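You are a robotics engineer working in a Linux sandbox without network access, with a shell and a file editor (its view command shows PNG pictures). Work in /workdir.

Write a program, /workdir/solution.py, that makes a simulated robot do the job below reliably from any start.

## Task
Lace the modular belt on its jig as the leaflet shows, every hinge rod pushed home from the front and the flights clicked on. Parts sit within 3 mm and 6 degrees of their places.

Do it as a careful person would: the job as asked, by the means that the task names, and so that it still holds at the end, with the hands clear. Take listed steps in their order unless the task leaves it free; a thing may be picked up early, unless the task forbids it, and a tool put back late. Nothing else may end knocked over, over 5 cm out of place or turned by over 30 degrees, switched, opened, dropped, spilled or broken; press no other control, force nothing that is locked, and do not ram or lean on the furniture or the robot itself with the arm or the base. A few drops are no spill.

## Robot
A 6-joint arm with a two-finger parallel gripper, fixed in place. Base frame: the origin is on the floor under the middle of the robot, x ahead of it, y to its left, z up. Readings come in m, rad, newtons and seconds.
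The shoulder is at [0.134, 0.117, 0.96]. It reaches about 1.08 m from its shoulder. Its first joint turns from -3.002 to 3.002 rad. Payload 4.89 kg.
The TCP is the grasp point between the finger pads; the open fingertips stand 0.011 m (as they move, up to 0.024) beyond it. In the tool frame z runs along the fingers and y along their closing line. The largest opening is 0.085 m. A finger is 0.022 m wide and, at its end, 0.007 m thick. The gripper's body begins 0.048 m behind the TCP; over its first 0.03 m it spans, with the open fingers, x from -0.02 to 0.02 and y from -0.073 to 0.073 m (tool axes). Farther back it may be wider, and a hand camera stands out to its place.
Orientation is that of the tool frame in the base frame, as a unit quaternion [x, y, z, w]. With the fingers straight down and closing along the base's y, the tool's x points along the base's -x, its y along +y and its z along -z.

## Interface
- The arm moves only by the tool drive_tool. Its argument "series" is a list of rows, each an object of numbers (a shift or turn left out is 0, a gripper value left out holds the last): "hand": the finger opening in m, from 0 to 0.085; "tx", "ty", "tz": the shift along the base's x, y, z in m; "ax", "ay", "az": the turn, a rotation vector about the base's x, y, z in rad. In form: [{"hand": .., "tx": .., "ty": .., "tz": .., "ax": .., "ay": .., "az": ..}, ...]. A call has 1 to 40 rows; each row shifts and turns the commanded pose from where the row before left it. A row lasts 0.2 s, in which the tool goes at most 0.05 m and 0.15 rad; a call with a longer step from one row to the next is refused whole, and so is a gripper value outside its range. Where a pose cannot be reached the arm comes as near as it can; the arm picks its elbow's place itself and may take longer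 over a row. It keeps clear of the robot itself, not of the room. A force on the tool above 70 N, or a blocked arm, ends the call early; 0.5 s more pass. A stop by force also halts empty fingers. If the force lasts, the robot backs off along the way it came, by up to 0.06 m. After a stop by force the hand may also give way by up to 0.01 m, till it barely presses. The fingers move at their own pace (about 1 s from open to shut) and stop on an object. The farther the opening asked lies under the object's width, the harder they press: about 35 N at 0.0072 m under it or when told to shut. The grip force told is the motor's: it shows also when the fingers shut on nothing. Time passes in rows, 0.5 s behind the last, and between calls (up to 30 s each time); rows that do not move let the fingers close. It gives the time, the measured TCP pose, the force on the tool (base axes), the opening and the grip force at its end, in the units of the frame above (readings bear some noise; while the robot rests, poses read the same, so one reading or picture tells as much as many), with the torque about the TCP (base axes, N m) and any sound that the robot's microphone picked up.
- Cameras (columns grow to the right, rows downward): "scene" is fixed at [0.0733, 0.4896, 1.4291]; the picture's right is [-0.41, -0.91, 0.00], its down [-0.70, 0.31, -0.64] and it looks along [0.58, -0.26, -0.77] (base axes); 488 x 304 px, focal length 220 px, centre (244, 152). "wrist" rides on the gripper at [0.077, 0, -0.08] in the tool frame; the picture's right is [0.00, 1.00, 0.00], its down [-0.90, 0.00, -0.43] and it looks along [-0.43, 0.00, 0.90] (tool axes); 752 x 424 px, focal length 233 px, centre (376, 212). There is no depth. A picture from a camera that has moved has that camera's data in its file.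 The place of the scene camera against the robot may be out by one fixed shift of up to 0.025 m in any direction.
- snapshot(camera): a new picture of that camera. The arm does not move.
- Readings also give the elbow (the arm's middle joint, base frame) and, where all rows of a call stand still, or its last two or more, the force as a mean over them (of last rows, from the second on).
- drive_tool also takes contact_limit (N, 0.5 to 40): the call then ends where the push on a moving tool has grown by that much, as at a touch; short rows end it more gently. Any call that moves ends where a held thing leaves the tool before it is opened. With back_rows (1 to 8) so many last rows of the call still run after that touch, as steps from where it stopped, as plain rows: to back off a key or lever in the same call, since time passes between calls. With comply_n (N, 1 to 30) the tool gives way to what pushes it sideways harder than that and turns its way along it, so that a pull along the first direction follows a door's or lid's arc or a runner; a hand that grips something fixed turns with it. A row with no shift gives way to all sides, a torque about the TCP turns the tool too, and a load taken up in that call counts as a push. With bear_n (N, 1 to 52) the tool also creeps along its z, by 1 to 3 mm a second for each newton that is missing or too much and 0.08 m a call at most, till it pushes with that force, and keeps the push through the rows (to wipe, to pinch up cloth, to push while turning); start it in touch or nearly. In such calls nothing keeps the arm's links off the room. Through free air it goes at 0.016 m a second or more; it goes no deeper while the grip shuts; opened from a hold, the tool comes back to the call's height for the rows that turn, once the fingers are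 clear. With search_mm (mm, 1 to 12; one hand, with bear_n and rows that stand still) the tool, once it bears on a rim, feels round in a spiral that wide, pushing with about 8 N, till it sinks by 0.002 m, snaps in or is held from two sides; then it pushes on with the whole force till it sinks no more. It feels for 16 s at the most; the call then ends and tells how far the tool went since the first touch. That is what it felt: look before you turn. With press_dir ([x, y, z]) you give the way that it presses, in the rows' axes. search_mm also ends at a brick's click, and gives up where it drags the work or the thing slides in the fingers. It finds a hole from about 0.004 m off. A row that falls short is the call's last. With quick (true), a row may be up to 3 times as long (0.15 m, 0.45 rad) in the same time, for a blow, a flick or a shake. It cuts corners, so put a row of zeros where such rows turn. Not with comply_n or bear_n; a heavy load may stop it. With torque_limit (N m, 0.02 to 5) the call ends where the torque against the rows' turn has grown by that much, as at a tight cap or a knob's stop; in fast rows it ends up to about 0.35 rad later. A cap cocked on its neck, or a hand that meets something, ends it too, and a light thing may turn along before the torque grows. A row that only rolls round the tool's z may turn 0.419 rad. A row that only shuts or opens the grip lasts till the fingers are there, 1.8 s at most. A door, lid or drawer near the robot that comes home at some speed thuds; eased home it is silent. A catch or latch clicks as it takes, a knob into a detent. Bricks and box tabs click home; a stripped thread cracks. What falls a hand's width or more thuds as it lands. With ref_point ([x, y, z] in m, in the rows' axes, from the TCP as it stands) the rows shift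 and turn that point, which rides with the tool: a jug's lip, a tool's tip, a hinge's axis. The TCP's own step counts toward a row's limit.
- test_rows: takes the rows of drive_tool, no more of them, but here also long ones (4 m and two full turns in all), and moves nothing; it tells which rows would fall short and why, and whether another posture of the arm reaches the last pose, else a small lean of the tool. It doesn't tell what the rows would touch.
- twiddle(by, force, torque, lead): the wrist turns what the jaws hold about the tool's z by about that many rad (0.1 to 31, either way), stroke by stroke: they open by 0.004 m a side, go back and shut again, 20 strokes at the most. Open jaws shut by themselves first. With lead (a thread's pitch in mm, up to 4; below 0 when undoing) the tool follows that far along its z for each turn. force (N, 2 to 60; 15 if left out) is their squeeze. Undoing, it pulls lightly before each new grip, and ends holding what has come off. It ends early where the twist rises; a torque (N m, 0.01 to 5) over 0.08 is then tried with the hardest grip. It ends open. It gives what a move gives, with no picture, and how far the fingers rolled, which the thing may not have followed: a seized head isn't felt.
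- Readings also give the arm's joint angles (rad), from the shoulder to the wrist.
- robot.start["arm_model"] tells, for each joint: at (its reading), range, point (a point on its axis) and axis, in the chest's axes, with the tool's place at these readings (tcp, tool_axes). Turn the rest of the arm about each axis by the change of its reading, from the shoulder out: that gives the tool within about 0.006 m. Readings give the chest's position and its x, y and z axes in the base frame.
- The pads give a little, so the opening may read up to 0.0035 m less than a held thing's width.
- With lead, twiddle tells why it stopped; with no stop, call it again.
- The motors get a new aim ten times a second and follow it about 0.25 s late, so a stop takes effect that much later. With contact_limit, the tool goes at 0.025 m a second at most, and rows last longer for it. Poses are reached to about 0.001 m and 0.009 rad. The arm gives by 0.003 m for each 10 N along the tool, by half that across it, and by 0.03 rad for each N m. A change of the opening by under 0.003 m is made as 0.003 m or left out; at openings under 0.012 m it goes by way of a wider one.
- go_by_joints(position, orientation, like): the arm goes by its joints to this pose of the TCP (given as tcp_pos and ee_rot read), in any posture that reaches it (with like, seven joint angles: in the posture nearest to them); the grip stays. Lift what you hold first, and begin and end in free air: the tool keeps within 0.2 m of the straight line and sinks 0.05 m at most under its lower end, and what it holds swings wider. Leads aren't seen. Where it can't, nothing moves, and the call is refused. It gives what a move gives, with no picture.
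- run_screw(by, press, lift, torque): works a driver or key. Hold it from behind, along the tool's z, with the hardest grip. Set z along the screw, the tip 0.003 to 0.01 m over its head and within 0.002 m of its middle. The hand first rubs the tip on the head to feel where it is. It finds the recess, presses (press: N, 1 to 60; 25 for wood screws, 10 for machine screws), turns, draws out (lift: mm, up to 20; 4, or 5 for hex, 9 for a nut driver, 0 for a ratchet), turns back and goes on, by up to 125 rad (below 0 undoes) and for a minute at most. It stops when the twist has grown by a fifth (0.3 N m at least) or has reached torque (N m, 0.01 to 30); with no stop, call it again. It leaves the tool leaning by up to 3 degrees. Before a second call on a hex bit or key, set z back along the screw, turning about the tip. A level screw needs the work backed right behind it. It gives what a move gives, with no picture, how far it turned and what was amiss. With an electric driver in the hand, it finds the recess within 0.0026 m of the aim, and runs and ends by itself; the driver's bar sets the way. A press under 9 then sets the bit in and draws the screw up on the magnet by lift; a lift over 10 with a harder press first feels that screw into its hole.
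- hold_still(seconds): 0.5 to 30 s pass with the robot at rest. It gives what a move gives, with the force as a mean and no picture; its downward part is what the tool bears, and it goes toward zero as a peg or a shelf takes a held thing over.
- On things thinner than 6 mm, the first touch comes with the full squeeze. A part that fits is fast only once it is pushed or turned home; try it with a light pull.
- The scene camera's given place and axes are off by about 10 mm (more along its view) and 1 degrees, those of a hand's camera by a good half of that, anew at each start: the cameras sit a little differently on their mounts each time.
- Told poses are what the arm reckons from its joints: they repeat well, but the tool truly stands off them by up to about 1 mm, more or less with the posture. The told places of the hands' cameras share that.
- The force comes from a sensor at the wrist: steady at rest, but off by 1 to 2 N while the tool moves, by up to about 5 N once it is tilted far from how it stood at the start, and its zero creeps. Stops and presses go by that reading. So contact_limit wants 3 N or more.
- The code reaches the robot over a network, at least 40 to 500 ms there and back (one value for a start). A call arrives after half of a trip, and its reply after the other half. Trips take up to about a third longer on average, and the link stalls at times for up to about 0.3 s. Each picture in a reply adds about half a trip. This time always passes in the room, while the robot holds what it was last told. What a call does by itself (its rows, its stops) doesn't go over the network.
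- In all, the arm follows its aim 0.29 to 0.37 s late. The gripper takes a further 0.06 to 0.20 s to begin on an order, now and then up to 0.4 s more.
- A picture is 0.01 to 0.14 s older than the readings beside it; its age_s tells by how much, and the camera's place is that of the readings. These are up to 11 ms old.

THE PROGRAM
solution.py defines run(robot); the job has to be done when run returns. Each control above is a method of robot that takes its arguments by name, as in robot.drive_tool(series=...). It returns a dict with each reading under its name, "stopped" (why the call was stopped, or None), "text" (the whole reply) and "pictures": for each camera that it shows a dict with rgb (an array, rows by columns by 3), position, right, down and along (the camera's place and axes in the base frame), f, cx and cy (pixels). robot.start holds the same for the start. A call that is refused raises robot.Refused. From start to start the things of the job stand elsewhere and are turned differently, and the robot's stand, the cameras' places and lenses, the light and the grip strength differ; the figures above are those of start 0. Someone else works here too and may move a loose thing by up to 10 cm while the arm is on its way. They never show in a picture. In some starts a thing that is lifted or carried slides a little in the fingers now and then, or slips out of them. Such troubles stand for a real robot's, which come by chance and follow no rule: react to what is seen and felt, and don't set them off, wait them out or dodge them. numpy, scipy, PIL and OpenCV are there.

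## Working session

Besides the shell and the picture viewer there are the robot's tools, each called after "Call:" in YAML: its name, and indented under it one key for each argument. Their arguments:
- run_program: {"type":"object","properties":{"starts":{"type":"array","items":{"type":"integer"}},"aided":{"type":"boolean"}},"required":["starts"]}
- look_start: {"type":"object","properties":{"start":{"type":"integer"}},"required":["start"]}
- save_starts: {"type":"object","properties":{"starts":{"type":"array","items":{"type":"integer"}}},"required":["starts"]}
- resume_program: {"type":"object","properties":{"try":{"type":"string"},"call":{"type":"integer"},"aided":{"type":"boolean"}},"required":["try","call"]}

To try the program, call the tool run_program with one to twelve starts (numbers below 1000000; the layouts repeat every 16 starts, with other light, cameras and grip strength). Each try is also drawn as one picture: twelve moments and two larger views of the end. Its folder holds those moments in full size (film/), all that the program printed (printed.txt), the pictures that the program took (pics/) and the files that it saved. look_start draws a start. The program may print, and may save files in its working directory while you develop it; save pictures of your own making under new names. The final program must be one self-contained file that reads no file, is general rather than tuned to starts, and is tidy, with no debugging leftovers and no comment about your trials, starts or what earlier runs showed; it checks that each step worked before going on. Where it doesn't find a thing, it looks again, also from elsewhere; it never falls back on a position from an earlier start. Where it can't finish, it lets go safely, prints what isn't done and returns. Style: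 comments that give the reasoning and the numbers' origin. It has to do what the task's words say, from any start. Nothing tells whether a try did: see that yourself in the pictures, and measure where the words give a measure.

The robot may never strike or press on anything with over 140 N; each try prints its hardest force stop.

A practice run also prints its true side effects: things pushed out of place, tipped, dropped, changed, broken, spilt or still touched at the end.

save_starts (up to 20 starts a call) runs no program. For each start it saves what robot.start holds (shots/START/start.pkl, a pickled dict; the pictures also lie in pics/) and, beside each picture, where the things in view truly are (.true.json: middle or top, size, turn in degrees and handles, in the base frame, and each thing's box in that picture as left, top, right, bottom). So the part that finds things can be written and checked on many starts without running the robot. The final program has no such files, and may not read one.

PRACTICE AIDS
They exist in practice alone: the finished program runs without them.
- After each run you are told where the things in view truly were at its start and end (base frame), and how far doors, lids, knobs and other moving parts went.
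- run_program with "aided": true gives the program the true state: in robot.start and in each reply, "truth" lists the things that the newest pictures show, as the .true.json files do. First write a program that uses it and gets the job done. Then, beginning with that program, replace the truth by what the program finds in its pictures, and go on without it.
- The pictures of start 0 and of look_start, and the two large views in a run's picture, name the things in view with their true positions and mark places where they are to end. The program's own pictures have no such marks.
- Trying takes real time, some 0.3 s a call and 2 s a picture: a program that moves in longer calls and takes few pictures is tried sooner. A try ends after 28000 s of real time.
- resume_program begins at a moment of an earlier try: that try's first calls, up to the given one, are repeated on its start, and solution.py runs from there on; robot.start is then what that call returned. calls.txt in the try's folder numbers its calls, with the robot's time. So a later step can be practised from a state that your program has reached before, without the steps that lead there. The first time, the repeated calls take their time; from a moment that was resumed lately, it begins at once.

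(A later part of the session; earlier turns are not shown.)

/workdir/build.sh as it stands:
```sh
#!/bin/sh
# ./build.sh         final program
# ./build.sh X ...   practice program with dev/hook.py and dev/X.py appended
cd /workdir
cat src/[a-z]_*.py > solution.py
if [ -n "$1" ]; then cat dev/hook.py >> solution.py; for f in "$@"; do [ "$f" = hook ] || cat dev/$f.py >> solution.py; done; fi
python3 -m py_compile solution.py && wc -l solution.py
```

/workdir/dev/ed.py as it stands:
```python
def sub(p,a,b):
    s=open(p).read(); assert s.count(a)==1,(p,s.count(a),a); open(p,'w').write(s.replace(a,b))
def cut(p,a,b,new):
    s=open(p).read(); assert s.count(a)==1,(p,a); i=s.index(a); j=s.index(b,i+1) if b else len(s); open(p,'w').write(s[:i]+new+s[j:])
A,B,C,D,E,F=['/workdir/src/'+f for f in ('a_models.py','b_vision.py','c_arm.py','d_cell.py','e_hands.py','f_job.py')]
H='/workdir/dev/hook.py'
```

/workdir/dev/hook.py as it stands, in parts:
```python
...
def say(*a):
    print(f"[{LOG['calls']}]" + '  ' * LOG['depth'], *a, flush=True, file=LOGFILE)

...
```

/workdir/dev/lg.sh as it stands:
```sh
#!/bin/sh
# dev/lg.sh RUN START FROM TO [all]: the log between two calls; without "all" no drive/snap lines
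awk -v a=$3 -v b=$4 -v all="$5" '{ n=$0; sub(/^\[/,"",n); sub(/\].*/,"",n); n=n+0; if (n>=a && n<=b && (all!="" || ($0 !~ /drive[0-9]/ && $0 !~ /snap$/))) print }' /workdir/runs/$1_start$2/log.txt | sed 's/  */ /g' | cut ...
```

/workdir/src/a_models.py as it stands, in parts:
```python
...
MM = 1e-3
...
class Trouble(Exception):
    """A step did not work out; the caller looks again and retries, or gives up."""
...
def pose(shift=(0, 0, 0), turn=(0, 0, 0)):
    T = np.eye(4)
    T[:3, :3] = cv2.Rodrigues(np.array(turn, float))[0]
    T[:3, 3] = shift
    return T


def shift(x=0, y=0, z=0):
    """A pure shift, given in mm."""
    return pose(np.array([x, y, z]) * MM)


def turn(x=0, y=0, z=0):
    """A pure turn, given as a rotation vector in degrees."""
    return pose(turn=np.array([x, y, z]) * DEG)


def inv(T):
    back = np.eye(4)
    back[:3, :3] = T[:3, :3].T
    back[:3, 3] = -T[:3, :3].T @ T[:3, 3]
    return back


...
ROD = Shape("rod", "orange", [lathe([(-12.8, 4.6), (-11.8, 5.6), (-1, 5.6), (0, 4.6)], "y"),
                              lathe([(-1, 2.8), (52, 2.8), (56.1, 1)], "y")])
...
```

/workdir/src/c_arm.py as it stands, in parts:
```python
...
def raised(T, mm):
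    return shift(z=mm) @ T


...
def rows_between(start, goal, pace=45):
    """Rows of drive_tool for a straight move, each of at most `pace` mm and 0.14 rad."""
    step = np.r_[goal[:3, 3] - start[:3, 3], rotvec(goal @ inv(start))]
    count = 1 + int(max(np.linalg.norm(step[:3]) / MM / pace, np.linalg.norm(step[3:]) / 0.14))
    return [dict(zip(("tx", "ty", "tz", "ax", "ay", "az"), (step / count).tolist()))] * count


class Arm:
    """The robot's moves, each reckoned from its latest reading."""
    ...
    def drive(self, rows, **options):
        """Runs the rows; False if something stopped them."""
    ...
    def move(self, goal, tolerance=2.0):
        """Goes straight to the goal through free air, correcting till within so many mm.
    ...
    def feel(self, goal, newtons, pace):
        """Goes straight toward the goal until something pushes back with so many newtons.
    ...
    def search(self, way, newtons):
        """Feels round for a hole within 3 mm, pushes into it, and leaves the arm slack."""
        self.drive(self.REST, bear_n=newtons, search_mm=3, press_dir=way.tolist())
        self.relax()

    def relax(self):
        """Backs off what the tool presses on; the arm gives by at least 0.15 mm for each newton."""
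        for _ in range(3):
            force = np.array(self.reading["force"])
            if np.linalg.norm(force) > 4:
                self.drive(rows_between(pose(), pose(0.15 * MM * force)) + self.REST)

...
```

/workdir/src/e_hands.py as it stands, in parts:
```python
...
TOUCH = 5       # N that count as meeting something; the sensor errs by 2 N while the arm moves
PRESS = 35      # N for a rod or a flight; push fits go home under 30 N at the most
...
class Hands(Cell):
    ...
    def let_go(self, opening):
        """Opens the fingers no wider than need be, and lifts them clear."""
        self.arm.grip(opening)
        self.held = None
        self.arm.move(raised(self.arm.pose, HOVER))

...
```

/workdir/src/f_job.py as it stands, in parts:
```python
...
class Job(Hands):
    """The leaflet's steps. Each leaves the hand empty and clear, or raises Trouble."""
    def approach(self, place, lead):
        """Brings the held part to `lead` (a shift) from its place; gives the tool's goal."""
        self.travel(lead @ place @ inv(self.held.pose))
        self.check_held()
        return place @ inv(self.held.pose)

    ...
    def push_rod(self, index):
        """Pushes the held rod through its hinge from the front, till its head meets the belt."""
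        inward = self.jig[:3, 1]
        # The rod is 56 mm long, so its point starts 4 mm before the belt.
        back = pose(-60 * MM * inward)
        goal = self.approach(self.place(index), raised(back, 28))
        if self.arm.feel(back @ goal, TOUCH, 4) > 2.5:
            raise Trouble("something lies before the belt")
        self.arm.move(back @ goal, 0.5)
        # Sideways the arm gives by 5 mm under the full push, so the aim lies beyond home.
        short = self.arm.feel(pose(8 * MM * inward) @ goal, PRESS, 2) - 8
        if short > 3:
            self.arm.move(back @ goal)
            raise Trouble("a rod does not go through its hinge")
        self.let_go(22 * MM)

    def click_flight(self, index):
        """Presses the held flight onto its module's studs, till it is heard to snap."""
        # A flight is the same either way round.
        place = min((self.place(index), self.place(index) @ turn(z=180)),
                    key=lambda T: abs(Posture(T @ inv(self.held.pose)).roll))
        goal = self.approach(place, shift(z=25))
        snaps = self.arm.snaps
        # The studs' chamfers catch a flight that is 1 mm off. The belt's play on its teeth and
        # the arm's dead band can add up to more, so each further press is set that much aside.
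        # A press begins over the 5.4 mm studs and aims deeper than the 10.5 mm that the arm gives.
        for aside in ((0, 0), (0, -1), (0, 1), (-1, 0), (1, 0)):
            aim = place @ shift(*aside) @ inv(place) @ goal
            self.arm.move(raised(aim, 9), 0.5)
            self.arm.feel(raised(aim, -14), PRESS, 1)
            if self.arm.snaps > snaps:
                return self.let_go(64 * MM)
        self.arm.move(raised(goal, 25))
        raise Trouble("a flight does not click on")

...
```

Call:
resume_program:
  try: "029_start49"
  call: 334
  aided: true

```text
start 49: the program ran to its end; ended at 1455 s after 264 calls; force stops 0; side effects: none; picture: runs/030_start49/film.png
truly, at the start (base frame, m): plain belt module middle [0.168, 0.578, 0.747], turned 52.0 degrees; studded belt module middle [0.021, 0.718, 0.75], turned 150.0 degrees; plain belt module middle [0.31, 0.429, 0.747], turned 119.0 degrees; studded belt module middle [0.263, 0.737, 0.75], turned -145.0 degrees; plain belt module middle [0.367, 0.623, 0.747], turned 17.0 degrees; studded belt module middle [0.471, 0.538, 0.75], turned 53.0 degrees; plain belt module middle [0.307, 0.882, 0.747], turned 147.0 degrees; hinge rod middle [0.386, 0.32, 0.759], turned -25.0 degrees; hinge rod middle [0.417, 0.306, 0.759], turned -25.0 degrees; hinge rod middle [0.447, 0.291, 0.759], turned -25.0 degrees; hinge rod middle [0.478, 0.276, 0.759], turned -25.0 degrees; hinge rod middle [0.509, 0.262, 0.759], turned -25.0 degrees; hinge rod middle [0.54, 0.247, 0.759], turned -25.0 degrees; belt flight middle [0.546, 0.398, 0.758], turned -43.0 degrees; belt flight middle [0.638, 0.39, 0.758], turned -60.0 degrees; belt flight middle [0.649, 0.307, 0.758], turned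 -40.0 degrees
truly, at the end (base frame, m): plain belt module middle [0.396, 0.481, 0.771], turned -44.0 degrees; studded belt module middle [0.424, 0.453, 0.774], turned -43.0 degrees; plain belt module middle [0.339, 0.537, 0.771], turned -44.0 degrees; studded belt module middle [0.368, 0.509, 0.774], turned -45.0 degrees; plain belt module middle [0.283, 0.594, 0.771], turned -44.0 degrees; studded belt module middle [0.311, 0.566, 0.774], turned -45.0 degrees; plain belt module middle [0.453, 0.424, 0.771], turned -45.0 degrees; hinge rod middle [0.293, 0.575, 0.77], turned -44.0 degrees; hinge rod middle [0.321, 0.547, 0.77], turned -44.0 degrees; hinge rod middle [0.349, 0.518, 0.77], turned -44.0 degrees; hinge rod middle [0.377, 0.49, 0.77], turned -44.0 degrees; hinge rod middle [0.405, 0.462, 0.77], turned 136.0 degrees; hinge rod middle [0.434, 0.434, 0.77], turned -44.0 degrees; belt flight middle [0.311, 0.566, 0.797], turned 135.0 degrees; belt flight middle [0.368, 0.509, 0.797], turned 135.0 degrees; belt flight middle [0.424, 0.453, 0.797], turned -44.0 degrees
cpu 57 pics 63 belt 16
```

```bash
cd /workdir && dev/lg.sh 030 49 0 30 all | cut -c1-170 | head -50; dev/lg.sh 030 49 30 270 | grep -v "q=0\.[0-9]* at" | grep "PRINT\|studied\|press_home\|move_away\|!!\|put_down" | cut -c1-170
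```

```text
[0] > free_hand
[1] drive3 t=780.8 p=[100.1 -38.1 24.6] F=[-0. -1.3 0.5] w=16.8/0.0 
[2] drive5 t=782.7 p=[100.4 -31.4 66.5] F=[ 0.4 -0.4 -0.1] w=16.8/0.1 
[3] drive3 t=784.1 p=[ 99.8 -37.8 67.6] F=[ 0.4 -0. 0. ] w=16.8/0.0 
[4] drive3 t=786.5 p=[ 99.8 -37.8 67.6] F=[ 0.1 0.1 -0.1] w=84.8/0.1 
[4] > restock
[4] > study rod [100.1 -3.9 7.2]
[5] drive8 t=789.0 p=[99.7 6.1 86. ] F=[ 0.1 -0.4 -0.1] w=84.8/0.1 
[6] snap
[7] drive20 t=794.2 p=[92.2 -8.8 85.7] F=[ 0.8 -0.4 0.2] w=84.8/0.0 
[8] snap
[9] drive39 t=803.3 p=[107.2 -8.9 86.2] F=[-0. -0.3 -0.1] w=84.8/0.1 
[10] snap
[10] studied: 0.76 rod q=1.00 at [101.9 -49.1 -1. ] yaw -51.4 tilt 32 err [-0.38 -0.82 0.98] yaw -13.4 tilt 39
[10] > locate_leaflet
[11] drive25 t=813.8 p=[ 0.3 -89.8 219.8] F=[-0.1 0.6 -0.2] w=84.8/0.1 
[12] snap
[12] leaflet [ 98.9 254.1 -24. ] -60.606848026916104
[12] > take_stock
[13] drive13 t=817.7 p=[ 0.7 -27.5 137.8] F=[ 0.3 -0.4 0.7] w=84.8/0.1 
[14] snap
[15] drive11 t=821.1 p=[279.8 -47.6 137.6] F=[0. 0.1 0.2] w=84.8/0.1 
[16] snap
[16] rod q=1.00 at [101.9 -49.1 -1. ] yaw -51.4 tilt 32
[16] flight q=0.89 at [203.8 47.2 -5.5] yaw -222.4 tilt 0
[16] flight q=0.82 at [341.6 55.1 -5.5] yaw -220.0 tilt 0
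[16] flight q=0.75 at [275.3 106. -5.6] yaw -240.1 tilt 0
[16] > clear_jig
[16] > move_away rod q=1.00 at [101.9 -49.1 -1. ] yaw -51.4 tilt 32
[16] > pick rod q=1.00 at [101.9 -49.1 -1. ] yaw -51.4 tilt 32
[17] drive13 t=827.0 p=[ 99.5 -69.1 49.9] F=[ 0.7 -0.4 0.7] w=84.8/0.1 
[18] drive3 t=829.3 p=[ 99.5 -69.1 50. ] F=[ 0.5 -0.5 0.6] w=22.0/0.1 
[19] drive3 t=830.7 p=[ 99.6 -69.1 50. ] F=[ 0.7 -0.4 0.1] w=22.0/0.0 
[20] drive11 {'contact_limit': 5} t=833.7 p=[ 99.7 -68.9 6.9] F=[ 0.5 -0.2 0.6] w=22.0/0.0 
[21] drive3 t=835.6 p=[ 99.7 -68.9 7. ] F=[ 0.4 -0. 0.7] w=11.2/16.9 
[22] drive5 t=837.4 p=[ 99.5 -68.7 49.9] F=[ 0.6 -0.5 -0.3] w=11.2/16.6 
[22] > put_down
[23] drive34 t=845.2 p=[117.9 151.6 47.8] F=[-0.5 0.8 0.4] w=11.2/16.4 
[24] drive24 {'contact_limit': 5} t=850.8 p=[121.6 151.6 -0.1] F=[-0.6 0.5 0.2] w=11.2/16.6 
[24] > let_go 0.0232
[25] drive3 t=852.7 p=[121.5 151.6 0. ] F=[-0.5 0.9 -0.2] w=23.2/0.0 
[26] drive5 t=854.5 p=[121.5 152.1 42.6] F=[-0.5 0.8 -0.5] w=23.2/0.0 
[26] > check_belt
[27] drive3 t=856.8 p=[121.5 152.1 42.5] F=[-0.7 0.7 -0.7] w=84.8/0.0 
[28] drive30 t=863.7 p=[-64.3 -5.9 95. ] F=[ 0.2 0.1 -0.1] w=84.8/0.1 
[29] snap
[30] drive6 t=866.0 p=[65.2 -5.2 95.4] F=[-0.3 0.1 0.1] w=84.8/0.1 
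[31] !! Trouble in check_belt : a studded module has come out of its place
[31] PRINT Looking again: a studded module has come out of its place.
[37] studied: 0.65 studded module q=1.00 at [79.7 5.5 16. ] yaw -38.7 tilt 13 err [-0.57 -0.55 1.99] yaw 0.3 tilt 11
[43] studied: 0.72 plain module q=1.00 at [120.4 7.6 11.3] yaw -43.1 tilt 15 err [-1.24 0.23 1.26] yaw -0.1 tilt 15
[51] > move_away rod q=1.00 at [60. -6.4 7. ] yaw -44.9 tilt 0
[57] > put_down
[61] > move_away plain module q=1.00 at [120.4 7.6 11.3] yaw -43.1 tilt 15
[66] > put_down
[70] > move_away studded module q=1.00 at [79.7 5.5 16. ] yaw -38.7 tilt 13
[75] !! Trouble in pick : the fingers did not close on the studded module as they should
[75] !! Trouble in move_away : the fingers did not close on the studded module as they should
[75] !! Trouble in clear_jig : the fingers did not close on the studded module as they should
[75] PRINT Looking again: the fingers did not close on the studded module as they should.
[83] studied: 0.87 studded module q=1.00 at [80.1 -0.3 9.6] yaw -44.7 tilt 1 err [-0.39 0.08 0.62] yaw 0.3 tilt 0
[113] > press_home 10 1.8044017723881993
[135] !! Trouble in push_rod : a part slipped out of the fingers
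[135] !! Trouble in fit_part : a part slipped out of the fingers
[135] PRINT Looking again: a part slipped out of the fingers.
[144] studied: 0.74 rod q=1.00 at [ 31.8 -54.1 -14.6] yaw -72.8 tilt 6 err [-0.56 -0.91 1.35] yaw 169.2 tilt 120
[154] > move_away rod q=1.00 at [ 31.8 -54.1 -14.6] yaw -72.8 tilt 6
[160] > put_down
[264] PRINT Done: seven modules are laid, six rods are home and three flights are clicked on.
```

```bash
cd /workdir && dev/lg.sh 030 49 104 146 all | grep -v "snap$" | cut -c1-190; dev/lg.sh 030 49 160 225 all | grep "held\|contact_limit': 35\|push_rod\|seated" | cut -c1-190
```

```text
[104] drive3 t=1081.3 p=[119.9 0.1 38. ] F=[ 0.5 -0.6 0.2] w=56.0/18.3 
[105] drive21 {'contact_limit': 5} t=1086.1 p=[120. -0.2 22. ] F=[ 0.5 -0.6 0.7] w=56.0/18.4 stopped in row 20 
[105] > let_go 0.068
[106] drive3 t=1088.0 p=[120.1 -0.2 22. ] F=[ 0.6 -1. 0.1] w=68.8/0.1 
[107] drive5 t=1089.8 p=[119.7 -0.4 65. ] F=[ 0.7 -0.6 -0.5] w=68.8/0.1 
[108] > check_belt
[109] drive3 t=1092.0 p=[119.7 -0.4 64.9] F=[ 0.5 -0.5 -0.3] w=85.2/0.1 
[110] drive27 t=1098.3 p=[-65.3 -3.9 95.1] F=[ 0.6 -0.2 0. ] w=85.2/0.0 
[112] drive6 t=1100.6 p=[65.3 -5.1 95.3] F=[-0.4 -0.5 0.1] w=85.2/0.0 
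[113] seated 10 [ 0.18 -1.8 -0.01]
[113] > press_home 10 1.8044017723881993
[114] drive3 t=1103.8 p=[65.2 -5.1 95.2] F=[-0.4 -0.1 -0.3] w=0.0/17.7 
[115] drive9 t=1106.5 p=[ 19.8 -60.1 49.3] F=[ 0.5 -0.5 0.2] w=0.0/17.0 
[116] drive7 {'contact_limit': 5} t=1108.8 p=[ 20.4 -59.4 24.1] F=[ 0.7 -0.6 0. ] w=0.0/17.1 
[117] drive12 {'contact_limit': 35} t=1112.0 p=[ 20.4 -49.8 24.5] F=[ 4.7 -26.5 6.1] w=0.0/12.6 
[118] drive3 t=1113.4 p=[ 20.6 -50.4 24.7] F=[ 0.7 -3.3 0.7] w=0.0/12.7 
[119] drive3 t=1114.9 p=[ 19.4 -58.8 23.8] F=[ 0.6 -0.1 0.2] w=0.0/17.0 
[120] drive6 t=1116.9 p=[ 20.3 -59.8 94.5] F=[ 0.4 -1.1 -0.6] w=0.0/17.3 
[121] drive3 t=1119.5 p=[ 20.3 -59.8 94.5] F=[ 0.3 -0.7 -0.4] w=84.8/0.0 
[121] > fit_part 11
[121] > pick rod q=0.79 at [ 39.7 143.8 -19.6] yaw -44.3 tilt 3
[122] drive11 t=1122.7 p=[ 40.3 110. 45.6] F=[ 0.6 -0.4 0.4] w=84.8/0.0 
[123] drive3 t=1124.9 p=[ 40.4 109.9 45.7] F=[ 0.4 -0.6 0.5] w=21.6/0.0 
[123] > inspect rod q=0.79 at [ 39.7 143.8 -19.6] yaw -44.3 tilt 3
[124] rod q=0.88 at [ 39.9 143.7 -19.8] yaw -44.2 tilt 3 err [-0.23 0.47 1.32] yaw -0.2 tilt 3
[125] drive11 {'contact_limit': 5} t=1128.3 p=[ 40.3 109.3 2.7] F=[ 0.5 -0.4 0.3] w=21.6/0.1 
[126] drive3 t=1130.1 p=[ 40.4 109.4 2.8] F=[ 0.6 -0.4 0.1] w=10.8/18.9 
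[127] drive5 t=1131.9 p=[ 39.5 109.7 45.6] F=[ 0.2 -0.6 -0.5] w=10.8/18.0 
[128] drive3 t=1133.4 p=[ 40.3 110. 45.4] F=[ 0.1 -0.6 -0.3] w=10.8/19.2 
[128] > push_rod 11
[129] drive12 t=1136.6 p=[ 60.1 -102.1 55.8] F=[ 0.4 -0.1 0.1] w=10.8/18.4 
[130] held: steady 94/0.73 [-0.04 0.16 0.36 -0. -0. 0.19] slid 104/0.86 [-1.58 0.17 1.62 -0.02 3.57 0.19] err [-0.47 0.31 2.58] yaw 0.1 tilt 3
[131] drive7 {'contact_limit': 5} t=1139.3 p=[ 60.3 -102.6 28.2] F=[ 0.4 -0.4 0.1] w=10.8/18.4 
[132] drive3 t=1140.8 p=[ 60. -101.2 28.4] F=[ 0.6 -0.9 0.4] w=10.8/19.1 
[133] drive3 t=1142.2 p=[ 60.2 -102.3 27.3] F=[ 0.4 -0.9 0.2] w=10.8/18.6 
[134] drive3 t=1143.6 p=[ 60. -102. 28.3] F=[ 0.6 -0.8 0.3] w=10.8/18.4 
[135] drive35 {'contact_limit': 35} t=1148.1 p=[ 60.4 -62.7 27.9] F=[ 0.4 -0.8 -0.2] w=1.6/0.0 stopped in row 20: the held thing left the tool; the commanded pose is now the measured one 
[135] !! Trouble in push_rod : a part slipped out of the fingers
[135] !! Trouble in fit_part : a part slipped out of the fingers
[135] PRINT Looking again: a part slipped out of the fingers.
[135] > free_hand
[136] drive3 t=1150.0 p=[ 60.4 -62.6 28. ] F=[ 0.6 -0.8 -0.2] w=13.6/0.0 
[137] drive5 t=1151.8 p=[ 60.2 -62.8 71.2] F=[ 0.4 -0.4 -0.5] w=13.6/0.0 
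[138] drive3 t=1154.3 p=[ 60.2 -62.8 71.2] F=[ 0.5 -0.6 -0.2] w=85.2/0.0 
[138] > restock
[138] > study rod [ 60.3 -27.2 6.7]
[139] drive13 t=1157.8 p=[ 52.7 -20. 85.8] F=[ 0.4 -0.8 0. ] w=85.2/0.0 
[141] drive18 t=1162.6 p=[ 39.6 -52.5 80. ] F=[ 0.6 -0.3 0.3] w=85.2/0.2 
[143] drive36 t=1171.1 p=[ 68. -24.6 85.8] F=[ 0.2 -0.8 -0.1] w=85.2/0.0 
[144] studied: 0.74 rod q=1.00 at [ 31.8 -54.1 -14.6] yaw -72.8 tilt 6 err [-0.56 -0.91 1.35] yaw 169.2 tilt 120
[144] > locate_leaflet
[145] drive19 t=1181.2 p=[ 0.4 -89.8 219.8] F=[ 0. 0.3 -0.5] w=85.2/0.0 
[146] leaflet [ 99.2 254.4 -24. ] -60.637028160925276
[146] > take_stock
[169] seated 7 [ 1.52 -0.48 -0.07]
[169] seated 9 [ 0.88 -1.34 0.07]
[169] seated 10 [ 1.55 -0.56 -0.1 ]
[175] > push_rod 11
[177] held: steady 91/0.70 [-0.1 0.12 -1.36 0. -0. 0.98] slid 94/0.78 [-2.17 0.21 0.58 -0. 3.72 1.08] err [-0.74 -1.1 2.76] yaw 179.1 tilt 121
[180] drive34 {'contact_limit': 35} t=1262.3 p=[ 60.3 -39.5 27. ] F=[ 2.9 -17.3 3.5] w=10.8/18.4 
[190] > push_rod 12
[192] held: steady 110/0.87 [-0.03 0.03 0.82 0. 0.01 0.35] slid 112/0.88 [-0.61 0.04 1.68 -0. -0.23 0.33] err [0.21 0.58 0.29] yaw -0.3 tilt 31
[197] drive35 {'contact_limit': 35} t=1305.4 p=[100.2 -39.1 27.6] F=[ 2.3 -17.8 2. ] w=10.8/17.4 
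[206] seated 7 [ 1.5 -0.66 -0.07]
[206] seated 9 [ 0.9 -1.35 0.07]
[206] seated 10 [ 1.08 -1.3 -0.07]
[214] held: steady 202/0.83 [-0.04 0.18 -0.54 -0.02 0.01 -0.22] slid 204/0.84 [-0.71 0.4 0.6 0.16 1.14 -0.17] err [-0.15 0.13 1.49] yaw -180.0 tilt 0
[218] drive23 {'contact_limit': 35} t=1349.2 p=[-80.8 0.8 37.4] F=[ 2. -8.9 32.3] w=56.0/17.9 heard: snap 
```

```bash
cd /workdir && cat > /tmp/s.py <<'E'
import glob,re,numpy as np
rows=[]
for f in sorted(glob.glob('/workdir/runs/0[23]*/log.txt')):
    L=[re.sub(r'\s+',' ',l).replace('[ ','[') for l in open(f)]
    for i,l in enumerate(L):
        if '> push_rod' in l:
            seg=L[i+1:i+12]
            h=next((s for s in seg if 'held: steady' in s),None)
            p=next((s for s in seg if "'contact_limit': 35" in s),None)
            pk=next(s for s in L[i::-1] if '> pick rod' in s)
            if not h: continue
            z=float(re.search(r'at \[(\S+) (\S+) (\S+?) ?\]',pk).group(3))
            m=re.search(r'steady (\d+)/(\S+) \[(.*?)\] slid (\d+)/(\S+) \[(.*?)\]( err \[(.*?)\] yaw (\S+) tilt (\S+))?',h)
            st=np.array(m.group(3).split(),float); sl=np.array(m.group(6).split(),float)
            err=np.array(m.group(8).split(),float) if m.group(8) else None
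            w=p and float(re.search(r'w=([\d.]+)',p).group(1))
            rows.append((f.split('/')[3],z,int(m.group(1)),int(m.group(4)),float(m.group(2)),float(m.group(5)),st,sl,err,m.group(10),w))
np.set_printoptions(suppress=True,precision=1,linewidth=200)
for r in rows:
    if r[1]<-10 or r[10] is None or r[10]<9: print(*r)
c=[r for r in rows if r[1]>-10]
print(len(c),'cradled: slid pitch',np.percentile([r[7][4] for r in c],[0,5,25,50,75,95,100]),'ratio',np.percentile([r[3]/r[2] for r in c],[0,5,25,50,75,95,100]).round(2)*100)
e=[r for r in c if r[8] is not None]; print(len(e),np.percentile([r[8][2] for r in e],[0,5,25,50,75,95,100]))
E
python3 /tmp/s.py
```

```text
020_start4 -19.9 110 116 0.8 0.86 [-0.1 -0.2  0.2  0.   0.   0.5] [-1.5 -0.1  2.1  0.  -0.5  0.5] [ 0.6 -0.3  0.2] 179 10.7
020_start4 -19.6 113 116 0.82 0.87 [-0.1 -0.3 -0.3  0.   0.   0.1] [-2.  -0.3  2.4  0.  -0.6  0.1] [-0.4 -0.8  0.6] 35 10.7
020_start4 -19.6 115 114 0.83 0.84 [-0.1 -0.1 -0.2  0.   0.   0.3] [-0.9 -0.1  1.1  0.  -0.4  0.3] [-0.4 -0.7  0.7] 20 10.7
021_start32 -19.6 108 113 0.81 0.85 [-0.1  0.7 -0.1 -0.   0.1  0.4] [ 0.   0.8 -0.5 -0.1  0.9  0.4] [-0.3  0.5  1.4] 58 10.8
021_start32 -19.6 108 108 0.8 0.79 [ 0.1  0.5 -0.  -0.  -0.  -0.4] [-0.6  0.6  1.  -0.1 -0.6 -0.3] [-0.4  0.5  0.6] 1 10.8
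021_start32 -19.7 107 107 0.8 0.8 [-0.   0.6 -0.  -0.   0.  -0.1] [-0.6  0.7  0.7 -0.1 -0.1 -0. ] [-0.1  1.   0.8] 2 10.8
021_start32 -20.0 115 113 0.86 0.83 [ 0.1  0.3 -0.5 -0.  -0.  -0.3] [-0.9  0.5  1.  -0.1 -0.7 -0.1] [-0.6  0.5  1.1] 1 10.8
021_start32 -19.3 110 114 0.81 0.84 [ 0.1  0.7 -0.1 -0.  -0.  -0.9] [ 0.4  0.7 -0.7 -0.1  0.2 -0.9] [-1.4  0.1  1.4] 60 10.8
021_start33 -19.7 97 100 0.76 0.79 [-0.1  0.3 -0.7 -0.   0.  -0.8] [-1.7  0.2  1.1 -0.  -0.1 -0.8] [-0.4 -0.2  0.8] 19 11.3
021_start33 -19.8 95 95 0.74 0.74 [ 0. -0. -0.  0. -0.  0.] [-0.7 -0.2  1.   0.  -0.5 -0.1] [-0.7 -0.7  0.4] 1 10.9
021_start33 -19.5 96 99 0.76 0.78 [-0.1  0.2 -0.5 -0.  -0.  -0.2] [-2.3 -0.   2.6 -0.  -1.3 -0.3] [-0.5 -0.6  1.2] 1 10.9
021_start33 -19.2 83 89 0.65 0.74 [-0.   0.1  0.1 -0.   0.  -0.4] [-0.1 -0.1 -0.8  0.   3.6 -0.4] [-1.2  0.   3.1] 2 1.6
021_start33 -19.6 84 89 0.65 0.7 [-0.   0.1 -0.9 -0.  -0.   0.1] [-1.2  0.1  0.5 -0.  -0.5  0.1] [-0.5 -0.4  1.4] 61 10.9
021_start34 -19.6 100 109 0.77 0.87 [-0.1  0.4 -0.6 -0.   0.   0. ] [-1.3  0.6  1.  -0.1  0.4  0.2] [-0.7 -0.3  2.1] 19 11.2
021_start34 -18.6 96 97 0.76 0.78 [-0.1  0.4  1.5 -0.   0.  -0.3] [-1.4  0.5  3.1 -0.1  0.1 -0.3] [ 0.6  0.8 -0.2] 148 10.9
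021_start44 -19.6 118 121 0.89 0.92 [-0.1 -0.1 -1.1  0.   0.  -0.2] [-0.6 -0.2 -0.6  0.   0.3 -0.3] [-0.2 -0.5  1.6] 89 11.2
021_start44 -19.4 108 107 0.82 0.82 [-0.1 -0.2 -0.4  0.   0.1  0.3] [-1.4 -0.1  1.2  0.  -0.2  0.3] [ 0.2 -0.3  1.2] 91 10.9
021_start44 -19.5 115 117 0.86 0.89 [-0.2 -0.1 -0.3  0.   0.1 -0.3] [-1.8 -0.2  1.3  0.   0.2 -0.4] [-0.2  0.1  1.8] 1 11.2
021_start44 -19.6 110 114 0.83 0.88 [-0.2 -0.2 -0.2  0.   0.1  0.2] [-2.3 -0.2  2.3  0.  -0.2  0.1] [ 0.7 -0.   1.7] 90 10.9
021_start45 -19.6 100 106 0.77 0.83 [-0.1 -0.1 -0.4  0.   0.   0.8] [-0.9  0.   0.3  0.   0.9  1. ] [-0.  -0.4  1.8] 60 10.9
021_start45 -19.5 108 111 0.83 0.88 [-0.2 -0.  -0.7 -0.   0.1 -0.3] [-1.9 -0.1  1.5 -0.   0.2 -0.5] [ 0.4 -0.8  1.3] 1 10.9
021_start45 -19.9 102 106 0.78 0.83 [-0.1 -0.  -0.2  0.   0.1  0.2] [-1.1  0.1  0.7 -0.   0.8  0.3] [ 0.6 -0.8  1.7] 2 10.9
021_start47 -18.9 109 110 0.8 0.81 [-0.1  0.6  0.5 -0.   0.1  0.1] [ 0.5  0.6 -1.1 -0.1  1.7  0.2] [0.2 0.9 0.9] 0 10.8
021_start47 -19.6 107 113 0.8 0.86 [-0.1  0.8 -0.4 -0.   0.   0.2] [-1.6  0.9  1.4 -0.1 -0.3  0.4] [-1.  -0.1  1.7] 0 10.8
021_start47 -19.4 105 116 0.78 0.87 [-0.1  1.   0.6 -0.   0.1  0.3] [-1.   1.1  1.5 -0.1  0.1  0.5] [-0.1  0.9  0.6] 1 10.8
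024_start96 -19.6 102 109 0.81 0.78 [-0.1 -0.5 -0.6  0.   0.   0.2] [ -3.2  -0.3   6.1   0.  -10.9   0.4] None None 10.9
029_start48 -19.6 116 123 0.86 0.92 [-0.1  0.4 -0.2 -0.   0.   0.5] [-1.3  0.5  1.2 -0.  -0.4  0.6] [0.5 0.3 1.4] 0 10.8
029_start48 -19.6 110 123 0.81 0.92 [-0.1  0.2 -0.8 -0.   0.   0.6] [-3.3  0.3  3.5 -0.  -1.6  0.7] [-0.3  0.2  1.3] 88 10.8
029_start49 -5.4 120 125 0.88 0.91 [-0.1  0.1 -0.4 -0.  -0.   0.2] [-1.3  0.1  1.4 -0.  -0.7  0.2] [-0.9  0.3  1.2] 1 5.2
029_start51 -19.3 95 94 0.73 0.71 [ 0.   0.3  0.8 -0.  -0.   0.2] [-1.4  0.5  3.4 -0.  -1.6  0.3] [ 0.9 -0.   0.5] 164 11.3
029_start53 -18.8 110 103 0.85 0.8 [-0.  -0.1 -0.4  0.   0.   0.7] [ 0.3  0.1 -0.9  0.   0.4  0.9] [-0.1 -0.9  1.7] 1 10.9
029_start53 -19.6 108 107 0.83 0.83 [-0.1  0.2 -0.7 -0.   0.  -0.2] [-0.1  0.2 -0.7 -0.   0.1 -0.2] [-0.8 -0.9  0.9] 30 10.9
029_start57 -19.8 108 109 0.82 0.86 [-0.2  0.2 -0.4 -0.   0.1 -0.6] [-2.9  0.1  3.  -0.  -0.4 -0.7] [0.9 0.1 2.4] 26 10.9
029_start58 -19.6 115 109 0.87 0.83 [-0.1 -0.2  0.1  0.   0.1 -0.1] [-1.4 -0.3  1.6  0.  -0.1 -0.1] [-0.1 -0.1  1.6] 1 10.9
029_start58 -19.6 111 109 0.83 0.83 [-0.1  0.  -0.1 -0.   0.   0.1] [-2.3 -0.   2.7 -0.  -0.9  0.1] [ 0.1 -0.4  1.3] 1 10.9
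029_start63 -19.6 96 109 0.7 0.8 [-0.1 -0.2 -1.   0.   0.  -0.7] [  6.2  -0.1 -10.5  -0.    5.2  -0.6] [ 0.1 -0.8  2.2] 0 11.2
029_start63 -19.7 99 111 0.72 0.83 [-0.2 -0.4 -0.5  0.   0.1 -0.3] [-3.  -0.4  2.9  0.  -0.2 -0.4] [-0.1 -0.5  1.4] 1 10.8
030_start49 -19.6 94 104 0.73 0.86 [-0.   0.2  0.4 -0.  -0.   0.2] [-1.6  0.2  1.6 -0.   3.6  0.2] [-0.5  0.3  2.6] 3 1.6
030_start49 -19.6 91 94 0.7 0.78 [-0.1  0.1 -1.4  0.  -0.   1. ] [-2.2  0.2  0.6 -0.   3.7  1.1] [-0.7 -1.1  2.8] 121 10.8
030_start49 -19.6 110 112 0.87 0.88 [-0.   0.   0.8  0.   0.   0.3] [-0.6  0.   1.7 -0.  -0.2  0.3] [0.2 0.6 0.3] 31 10.8
235 cradled: slid pitch [-9.2 -2.  -1.1 -0.6 -0.1  1.1  9.2] ratio [ 92.  97. 100. 102. 104. 110. 123.]
68 [-0.2  0.2  0.7  1.1  1.5  1.8  2.5]
```

```bash
cd /workdir && cat > dev/x8.py <<'E'

# practice only: force along a rod's way
def _push_rod(self, index):
    inward = self.jig[:3, 1]
    back = pose(-60 * MM * inward)
    goal = self.approach(self.place(index), raised(back, 28))
    self.arm.feel(back @ goal, TOUCH, 4)
    place = self.place(index)
    x, z = {7: (0, 0), 8: (0, 0), 9: (1.2, 0), 10: (0, -1.5), 11: (0, 1.5), 12: (-1.2, 0)}[index]
    goal = place @ shift(x, 0, z) @ inv(place) @ goal
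    self.arm.move(back @ goal, 0.5)
    for k in range(16):
        self.arm.drive(rows_between(pose(), pose(4 * MM * inward), 2.1) + Arm.REST)
    self.arm.relax()
    self.let_go(22 * MM)
    if index == 12: raise KeyboardInterrupt
Job.push_rod = _push_rod
_run3 = run
def run(robot):
    try: _run3(robot)
    except KeyboardInterrupt: pass
E
grep -n "fit_part 7" -B6 runs/028_start115/log.txt | sed 's/  */ /g' | cut -c1-120; ls runs/028_start115/s1[5-9]*
```

```text
235-[159] > check_belt
236-[160] drive3 t=378.1 p=[120.6 -0.5 66.1] F=[0.6 0.1 0.4] w=85.3/0.0 
237-[161] drive21 t=383.2 p=[-65.4 -4.5 94.7] F=[0.6 0.5 0.6] w=85.3/0.0 
238-[162] snap
239-[163] drive6 t=386.0 p=[64.8 -4.9 95.3] F=[-0.4 0. 0.2] w=85.3/0.0 
240-[164] snap
241:[164] > fit_part 7
runs/028_start115/s154.pkl
runs/028_start115/s159.pkl
runs/028_start115/s162.pkl
runs/028_start115/s164.pkl
runs/028_start115/s167.pkl
runs/028_start115/s172.pkl
runs/028_start115/s181.pkl
runs/028_start115/s183.pkl
runs/028_start115/s188.pkl
runs/028_start115/s195.pkl
runs/028_start115/s197.pkl
```

```bash
cd /workdir && echo /workdir/runs/028_start115/s164.pkl > dev/resume.txt && ./build.sh x7 x8
```

```text
2098 solution.py
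```

Call:
resume_program:
  try: "028_start115"
  call: 164
  aided: true

```text
start 115: the program ran to its end; ended at 772 s after 203 calls; force stops 0; side effects: none; picture: runs/031_start115/film.png
truly, at the start (base frame, m): plain belt module middle [0.118, 0.527, 0.747], turned 37.0 degrees; studded belt module middle [0.266, 0.836, 0.75], turned 112.0 degrees; plain belt module middle [0.055, 0.707, 0.747], turned -54.0 degrees; studded belt module middle [0.121, 0.821, 0.75], turned 152.0 degrees; plain belt module middle [0.404, 0.585, 0.747], turned 173.0 degrees; studded belt module middle [0.205, 0.556, 0.75], turned -33.0 degrees; plain belt module middle [0.163, 0.672, 0.747], turned -178.0 degrees; hinge rod middle [0.53, 0.308, 0.759], turned -40.0 degrees; hinge rod middle [0.556, 0.286, 0.759], turned -40.0 degrees; hinge rod middle [0.582, 0.264, 0.759], turned -40.0 degrees; hinge rod middle [0.608, 0.242, 0.759], turned -40.0 degrees; hinge rod middle [0.634, 0.22, 0.759], turned -40.0 degrees; hinge rod middle [0.66, 0.198, 0.759], turned -40.0 degrees; belt flight middle [0.537, 0.42, 0.751], turned 58.0 degrees; belt flight middle [0.635, 0.349, 0.758], turned -54.0 degrees; belt flight middle [0.68, 0.295, 0.758], turned -46.0 degrees
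truly, at the end (base frame, m): plain belt module middle [0.34, 0.538, 0.771], turned -44.0 degrees; studded belt module middle [0.368, 0.509, 0.774], turned -45.0 degrees; plain belt module middle [0.453, 0.425, 0.771], turned -45.0 degrees; studded belt module middle [0.424, 0.453, 0.774], turned -44.0 degrees; plain belt module middle [0.283, 0.594, 0.771], turned -43.0 degrees; studded belt module middle [0.311, 0.566, 0.774], turned -45.0 degrees; plain belt module middle [0.396, 0.481, 0.771], turned -45.0 degrees; hinge rod middle [0.293, 0.576, 0.77], turned -43.0 degrees; hinge rod middle [0.32, 0.546, 0.77], turned -44.0 degrees; hinge rod middle [0.349, 0.519, 0.77], turned -43.0 degrees; hinge rod middle [0.377, 0.49, 0.77], turned -44.0 degrees; hinge rod middle [0.406, 0.462, 0.77], turned -44.0 degrees; hinge rod middle [0.434, 0.434, 0.77], turned -45.0 degrees; belt flight middle [0.537, 0.42, 0.751], turned 58.0 degrees; belt flight middle [0.635, 0.349, 0.758], turned -54.0 degrees; belt flight middle [0.68, 0.295, 0.758], turned -46.0 degrees
```

```bash
cd /workdir && sed 's/  */ /g; s/\[ /[/g' runs/031_start115/log.txt | awk '/push_rod|held:|seated|PRINT/{print "\n" substr($0,1,170)} /drive4 /{for(i=1;i<=NF;i++){if($i~/^p=/)y=$(i+1); if($i~/^F=/)f=substr($i,3) " " $(i+1) " " $(i+2)}; printf "%s:%s ", y,f}'
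```

```text
[19] held: steady 129/0.87 [-0.03 0.26 -0.41 -0. 0.02 0.22] slid 127/0.87 [0.44 0.32 -1.14 -0.02 0.58 0.33] err [0.02 -0.12 0.6 ] yaw 0.1 tilt 0
-96.8:[0.5 0.4 0.1] -93.:[0.3 0.6 -0.3] -89.4:[0.1 -0. 0.2] -85.:[0.6 0.5 -0.1] -81.2:[1.1 0.6 0.6] -77.3:[0.4 0.1 0.8] -72.8:[0.6 0.5 0.5] -69.1:[0.4 -0.2 0.1] -65.7:[1. -0.1 0.1] -61.5:[-0.1 0.3 0.7] -57.5:[-0.4 0.1 0.8] -53.3:[0.6 -0. 0.6] -48.8:[0.4 0.5 0.2] -45.2:[0.6 1.1 1. -41.5:[0.1 1.1 0.3] -40.1:[1.7 -8.3 2.3] 
[51] held: steady 132/0.89 [-0.1 -0.2 0.31 0. 0.06 -0.07] slid 132/0.90 [2.13 -0.33 -3.12 0.01 1.86 -0.16] err [0.09 0.31 0.43] yaw -0.0 tilt 1
-96.:[0.4 0.8 0.7] -92.3:[-0.1 0.1 0.7] -88.4:[0.6 0.1 0.6] -84.8:[0.5 -0.1 0.3] -80.5:[0.7 0.4 0.5] -76.:[0.1 0.2 0.5] -72.5:[0.1 0.3 0.2] -68.4:[0.4 0.6 -0.2] -64.5:[0.8 0.4 -0.3] -61.1:[0.4 0.2 -0.5] -57.1:[0.6 0.6 -0.3] -53.1:[0.6 0.7 0.2] -48.4:[0.4 0.9 0.4] -44.9:[1.1 0.5 0.6] -41.:[0.6 0.6 0.7] -38.8:[0.5 -7.6 1.4] 
[83] held: steady 131/0.89 [-0.02 -0.23 -0.64 0. -0.03 -0.16] slid 133/0.90 [-1.51 -0.19 1.42 0.02 -1.03 -0.17] err [0.1 -0.18 0.96] yaw 0.2 tilt 1
-97.3:[0.4 1.1 0.4] -93.3:[0.7 0.7 -0.1] -89.5:[-0.3 0.1 -0.3] -85.6:[-0.1 0.8 0.2] -81.2:[-0.5 0.1 0.4] -77.6:[-1.1 -0.4 0.5] -74.1:[-0.7 -0.6 -0.2] -69.7:[-0.8 0.3 0.1] -65.8:[0. 0.4 -0.1] -62.1:[-0.6 0.6 0.2] -57.6:[0.1 1.1 0.7] -53.9:[0.6 0.9 0.6] -49.6:[-0.8 0. 0.4] -46.:[-0.8 0. 0.7] -42.1:[-1.4 0.4 0.4] -40.:[-0.9 -5.2 2.2] 
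[115] held: steady 131/0.88 [0.12 -0.15 0.01 0. -0.05 0.22] slid 135/0.91 [0.06 -0.13 0.34 -0. -0.69 0.26] err [0.17 0.16 0.83] yaw 0.6 tilt 1
-95.7:[-0.1 0.6 0.7] -91.9:[-0.3 0.7 0.8] -88.3:[0.1 0.1 -0.1] -84.4:[0.5 0.8 0.4] -79.8:[1.1 0.4 0.7] -76.:[0.8 0.3 0.6] -72.3:[0.4 0.4 0.5] -68.5:[0. 1. 0.4] -64.2:[0.1 1.1 0.5] -60.6:[0.6 1. 0.4] -56.1:[0.1 -0.1 0.7] -52.2:[0.8 1. 1.1] -48.7:[0.2 1.2 0.6] -44.9:[0.6 0.6 0.3] -40.9:[0.4 0.8 -0. -39.2:[1. -6.1 2.6] 
[147] held: steady 124/0.84 [0.01 -0.07 -1.14 -0. -0.02 -0.1 ] slid 133/0.89 [-1.15 -0.08 0.51 -0. -0.79 -0.15] err [0.1 0.41 1.71] yaw 0.1 tilt 1
-96.:[0.7 1. 0.4] -92.4:[-0.8 0.4 0.1] -88.7:[0.2 0.4 0.4] -84.9:[-0.1 0.3 0.3] -80.6:[-0.4 0.8 0.4] -76.:[-0.3 0.7 -0.2] -72.4:[0.4 0.6 0.1] -68.2:[0.2 1.1 -0.2] -64.9:[0.4 0.9 -0.5] -60.3:[0.1 1.3 -0.5] -56.5:[-0.1 0.7 -0.2] -52.3:[0.4 1.5 -0.6] -48.5:[-0.2 1.2 -0.3] -44.5:[0.8 0.5 -0.6] -40.9:[0.3 0.3 -0.2] -39.9:[1.5 -8.5 0.4] 
[171] seated 11 [1.6 -0.5 0. ]

[178] held: steady 123/0.83 [0.07 -0.28 -0.11 0. -0.03 0.06] slid 128/0.87 [1.06 -0.46 -1.45 0.02 0.46 -0.11] err [-0.08 0.46 0.99] yaw -0.5 tilt 1
-97.:[0.5 0.8 0.1] -92.9:[0.4 0.2 0.4] -89.:[2.1 0.6 -0.4] -85.3:[0.9 1.1 0.2] -81.2:[1.3 0.6 -0.3] -77.1:[1.3 0.7 -0.5] -72.8:[1.8 0.6 0.3] -69.1:[0.6 0.1 -0.1] -64.9:[2.8 1.2 0.1] -61.1:[1.1 1.1 0.4] -57.2:[2.3 -1.2 0. -53.:[1.9 0.8 0.3] -49.3:[0.8 0.4 -0.1] -45.4:[2.8 0.3 0. -41.1:[2.5 1.5 0.7] -40.1:[2.8 -6.8 2.2] 
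```

```bash
cd /workdir && python3 - <<'E'
import sys; sys.path.insert(0,'dev')
from ed import *
cut(F,'''        """Pushes the held rod through''','''    def click_flight''','''        """Threads the held rod through its hinge from the front, till its head meets the belt."""
        place, inward = self.place(index), self.jig[:3, 1]
        # The rod is 56 mm long, so its point starts 4 mm before the belt.
        back = pose(-60 * MM * inward)
        goal = self.approach(place, raised(back, 28))
        if self.arm.feel(back @ goal, TOUCH, 4) > 2.5:
            raise Trouble("something lies before the belt")
        # A rod whose point is within 2 mm of the bores slides through with under 3 N. One that
        # catches would tip the modules off their teeth if it were forced, so it is drawn back
        # and aimed anew: first higher, for it may have sagged in the fingers.
        for change in (turn(), turn(x=3), shift(x=-1.5), shift(x=1.5), turn(x=-2.5), turn(x=6)):
            aim = place @ change @ inv(place) @ goal
            self.arm.move(back @ aim, 0.5)
            # Sideways the arm gives by 5 mm under the full push, so that aims 8 mm beyond home.
            if (self.arm.feel(pose(-5 * MM * inward) @ aim, TOUCH + 2, 1.5) < 3
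                    and self.arm.feel(pose(8 * MM * inward) @ aim, PRESS, 2) - 8 < 3):
                return self.let_go(22 * MM)
            self.arm.move(back @ aim)
        raise Trouble("a rod does not go through its hinge")

''')
E
cat > dev/x8.py <<'E'

# practice only: wrong aims for the rods
_app8 = Job.approach
def _bad(self, place, lead):
    goal = _app8(self, place, lead)
    if self.held.shape is ROD:
        k = len(self.belt) - 7
        bad = [turn(x=-4), shift(x=2.8), turn(x=3.5), turn(x=-6), shift(x=-2.8), shift(x=2.2, z=-1.2)][k]
        say('INJECT aim', k)
        goal = place @ bad @ inv(place) @ goal
    return goal
Job.approach = _bad
E
./build.sh x7 x8
```

```text
2094 solution.py
```

Call:
resume_program:
  try: "028_start115"
  call: 164
  aided: true

```text
start 115: the program ran to its end; ended at 1120 s after 298 calls; force stops 0; side effects: none; picture: runs/032_start115/film.png
truly, at the start (base frame, m): plain belt module middle [0.118, 0.527, 0.747], turned 37.0 degrees; studded belt module middle [0.266, 0.836, 0.75], turned 112.0 degrees; plain belt module middle [0.055, 0.707, 0.747], turned -54.0 degrees; studded belt module middle [0.121, 0.821, 0.75], turned 152.0 degrees; plain belt module middle [0.404, 0.585, 0.747], turned 173.0 degrees; studded belt module middle [0.205, 0.556, 0.75], turned -33.0 degrees; plain belt module middle [0.163, 0.672, 0.747], turned -178.0 degrees; hinge rod middle [0.53, 0.308, 0.759], turned -40.0 degrees; hinge rod middle [0.556, 0.286, 0.759], turned -40.0 degrees; hinge rod middle [0.582, 0.264, 0.759], turned -40.0 degrees; hinge rod middle [0.608, 0.242, 0.759], turned -40.0 degrees; hinge rod middle [0.634, 0.22, 0.759], turned -40.0 degrees; hinge rod middle [0.66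, 0.198, 0.759], turned -40.0 degrees; belt flight middle [0.537, 0.42, 0.751], turned 58.0 degrees; belt flight middle [0.635, 0.349, 0.758], turned -54.0 degrees; belt flight middle [0.68, 0.295, 0.758], turned -46.0 degrees
truly, at the end (base frame, m): plain belt module middle [0.34, 0.537, 0.771], turned -45.0 degrees; studded belt module middle [0.368, 0.509, 0.774], turned -45.0 degrees; plain belt module middle [0.453, 0.424, 0.771], turned -45.0 degrees; studded belt module middle [0.425, 0.453, 0.774], turned -45.0 degrees; plain belt module middle [0.283, 0.594, 0.771], turned -45.0 degrees; studded belt module middle [0.311, 0.566, 0.774], turned -45.0 degrees; plain belt module middle [0.396, 0.481, 0.771], turned -45.0 degrees; hinge rod middle [0.292, 0.575, 0.77], turned -46.0 degrees; hinge rod middle [0.32, 0.547, 0.77], turned -45.0 degrees; hinge rod middle [0.349, 0.518, 0.77], turned -46.0 degrees; hinge rod middle [0.377, 0.49, 0.77], turned -44.0 degrees; hinge rod middle [0.405, 0.462, 0.77], turned -46.0 degrees; hinge rod middle [0.434, 0.433, 0.77], turned -44.0 degrees; belt flight middle [0.425, 0.453, 0.797], turned -45.0 degrees; belt flight middle [0.311, 0.566, 0.797], turned 134.0 degrees; belt flight middle [0.368, 0.509, 0.797], turned 135.0 degrees
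cpu 33 pics 62 belt 16
```

```bash
cd /workdir && sed 's/  */ /g; s/\[ /[/g' runs/032_start115/log.txt | grep "INJECT\|limit': 7\|limit': 35\|PRINT\|seated\|press_home\|studied" | cut -c1-150
```

```text
[36] INJECT aim 0
[41] drive37 {'contact_limit': 7} t=475.8 p=[-99.8 -93.8 24.7] F=[0.2 -0.9 0.3] w=10.9/16.0 stopped in row 7 
[46] drive37 {'contact_limit': 7} t=490.5 p=[-100.2 -43.2 24.5] F=[0.1 0.6 -0.1] w=10.9/16.0 
[47] drive6 {'contact_limit': 35} t=492.6 p=[-100. -37.9 24. ] F=[2.4 -19.7 4.6] w=10.9/16.3 
[58] INJECT aim 1
[60] drive37 {'contact_limit': 7} t=527.6 p=[-58.1 -47.8 24.5] F=[-3.7 -0.5 0.2] w=10.9/16.1 
[62] drive9 {'contact_limit': 35} t=531.9 p=[-58.1 -38.9 24.1] F=[-3.4 -21.6 6. ] w=11.2/16.4 
[76] INJECT aim 2
[81] drive37 {'contact_limit': 7} t=569.3 p=[-20.3 -96.7 22.5] F=[0. 0.4 0.2] w=10.9/15.9 stopped in row 7 
[84] drive37 {'contact_limit': 7} t=574.9 p=[-20. -97.2 21. ] F=[0.4 -0.1 0.7] w=10.9/15.6 stopped in row 8 
[87] drive37 {'contact_limit': 7} t=580.2 p=[-21.4 -96.6 22.4] F=[0.1 -0.6 0.7] w=10.9/15.5 stopped in row 7 
[91] drive37 {'contact_limit': 7} t=587.2 p=[-18.5 -96.6 22. ] F=[0.3 -0.6 0.1] w=10.9/15.6 stopped in row 7 
[96] drive38 {'contact_limit': 7} t=596.0 p=[-19.5 -95.7 23.1] F=[0.1 -0.4 -0.5] w=10.9/15.4 stopped in row 7 
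[101] drive37 {'contact_limit': 7} t=609.2 p=[-20.2 -61.5 21.1] F=[-0.5 -1.2 1.8] w=10.9/15.4 stopped in row 29 
[102] PRINT Looking again: a rod does not go through its hinge.
[118] seated 8 [1.22 -1.1 0.02]
[121] PRINT Looking again: a rod is no longer where it was.
[130] studied: 0.86 rod q=1.00 at [13.6 94.8 -19.4] yaw -86.1 tilt 3 err [0.2 -0.12 1.56] yaw -8.1 tilt 69
[140] seated 3 [0.46 -0.96 1.2 ]
[147] INJECT aim 2
[152] drive37 {'contact_limit': 7} t=741.9 p=[-18.5 -47.2 27.1] F=[-2.8 -1.1 -0.2] w=11.2/16.2 
[153] drive7 {'contact_limit': 35} t=744.3 p=[-19.1 -40.7 27.4] F=[1.9 -22.1 6. ] w=11.2/16.7 
[164] INJECT aim 3
[167] drive37 {'contact_limit': 7} t=773.3 p=[20.3 -93.2 24.8] F=[1.1 -0. 0.6] w=10.9/15.7 stopped in row 7 
[170] drive37 {'contact_limit': 7} t=784.9 p=[18.1 -44.3 24.1] F=[4.2 0.2 -0.1] w=10.9/15.4 
[171] drive7 {'contact_limit': 35} t=787.2 p=[18.8 -38.1 24.3] F=[4.1 -20.9 4.5] w=10.9/15.2 
[175] seated 10 [-1.58 -0.55 0.02]
[183] INJECT aim 4
[186] drive37 {'contact_limit': 7} t=824.6 p=[58.1 -44.3 25.1] F=[4.4 0.4 0. ] w=10.9/16.0 
[187] drive6 {'contact_limit': 35} t=826.8 p=[58.6 -38.7 24.9] F=[9.5 -19.5 4. ] w=10.9/16.2 
[191] seated 11 [-1.49 -0.51 0.02]
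[198] INJECT aim 5
[203] drive37 {'contact_limit': 7} t=859.5 p=[102.7 -94.4 22.9] F=[0.5 -0.1 0.5] w=10.9/16.0 stopped in row 7 
[208] drive37 {'contact_limit': 7} t=874.7 p=[101.4 -43.9 23.2] F=[-1. 0.6 0.2] w=10.9/16.2 stopped in row 37 
[209] drive6 {'contact_limit': 35} t=876.8 p=[101.4 -40.1 23.4] F=[-5.6 -19.9 8.5] w=10.9/15.9 
[218] seated 8 [0.79 -1.3 0.02]
[231] drive24 {'contact_limit': 35} t=931.6 p=[-80.1 -0.1 37.2] F=[2.1 -6.3 32.6] w=55.9/17.9 heard: snap 
[250] drive23 {'contact_limit': 35} t=983.0 p=[-0.2 -0.4 39.4] F=[0.3 -5.7 27.6] w=55.9/20.0 heard: snap 
[289] drive24 {'contact_limit': 35} t=1100.1 p=[80.4 -0.3 39.4] F=[0.4 0.8 2.2] w=55.9/19.2 heard: snap | stopped in row 24 
[297] seated 10 [0.97 -1.23 -0.07]
[298] PRINT Done: seven modules are laid, six rods are home and three flights are clicked on.
```

```bash
cd /workdir && python3 - <<'E'
import sys; sys.path.insert(0,'dev')
from ed import *
sub(F,', turn(x=-2.5), turn(x=6)):',', turn(x=-3)):')
E
./build.sh x6
```

```text
2101 solution.py
```

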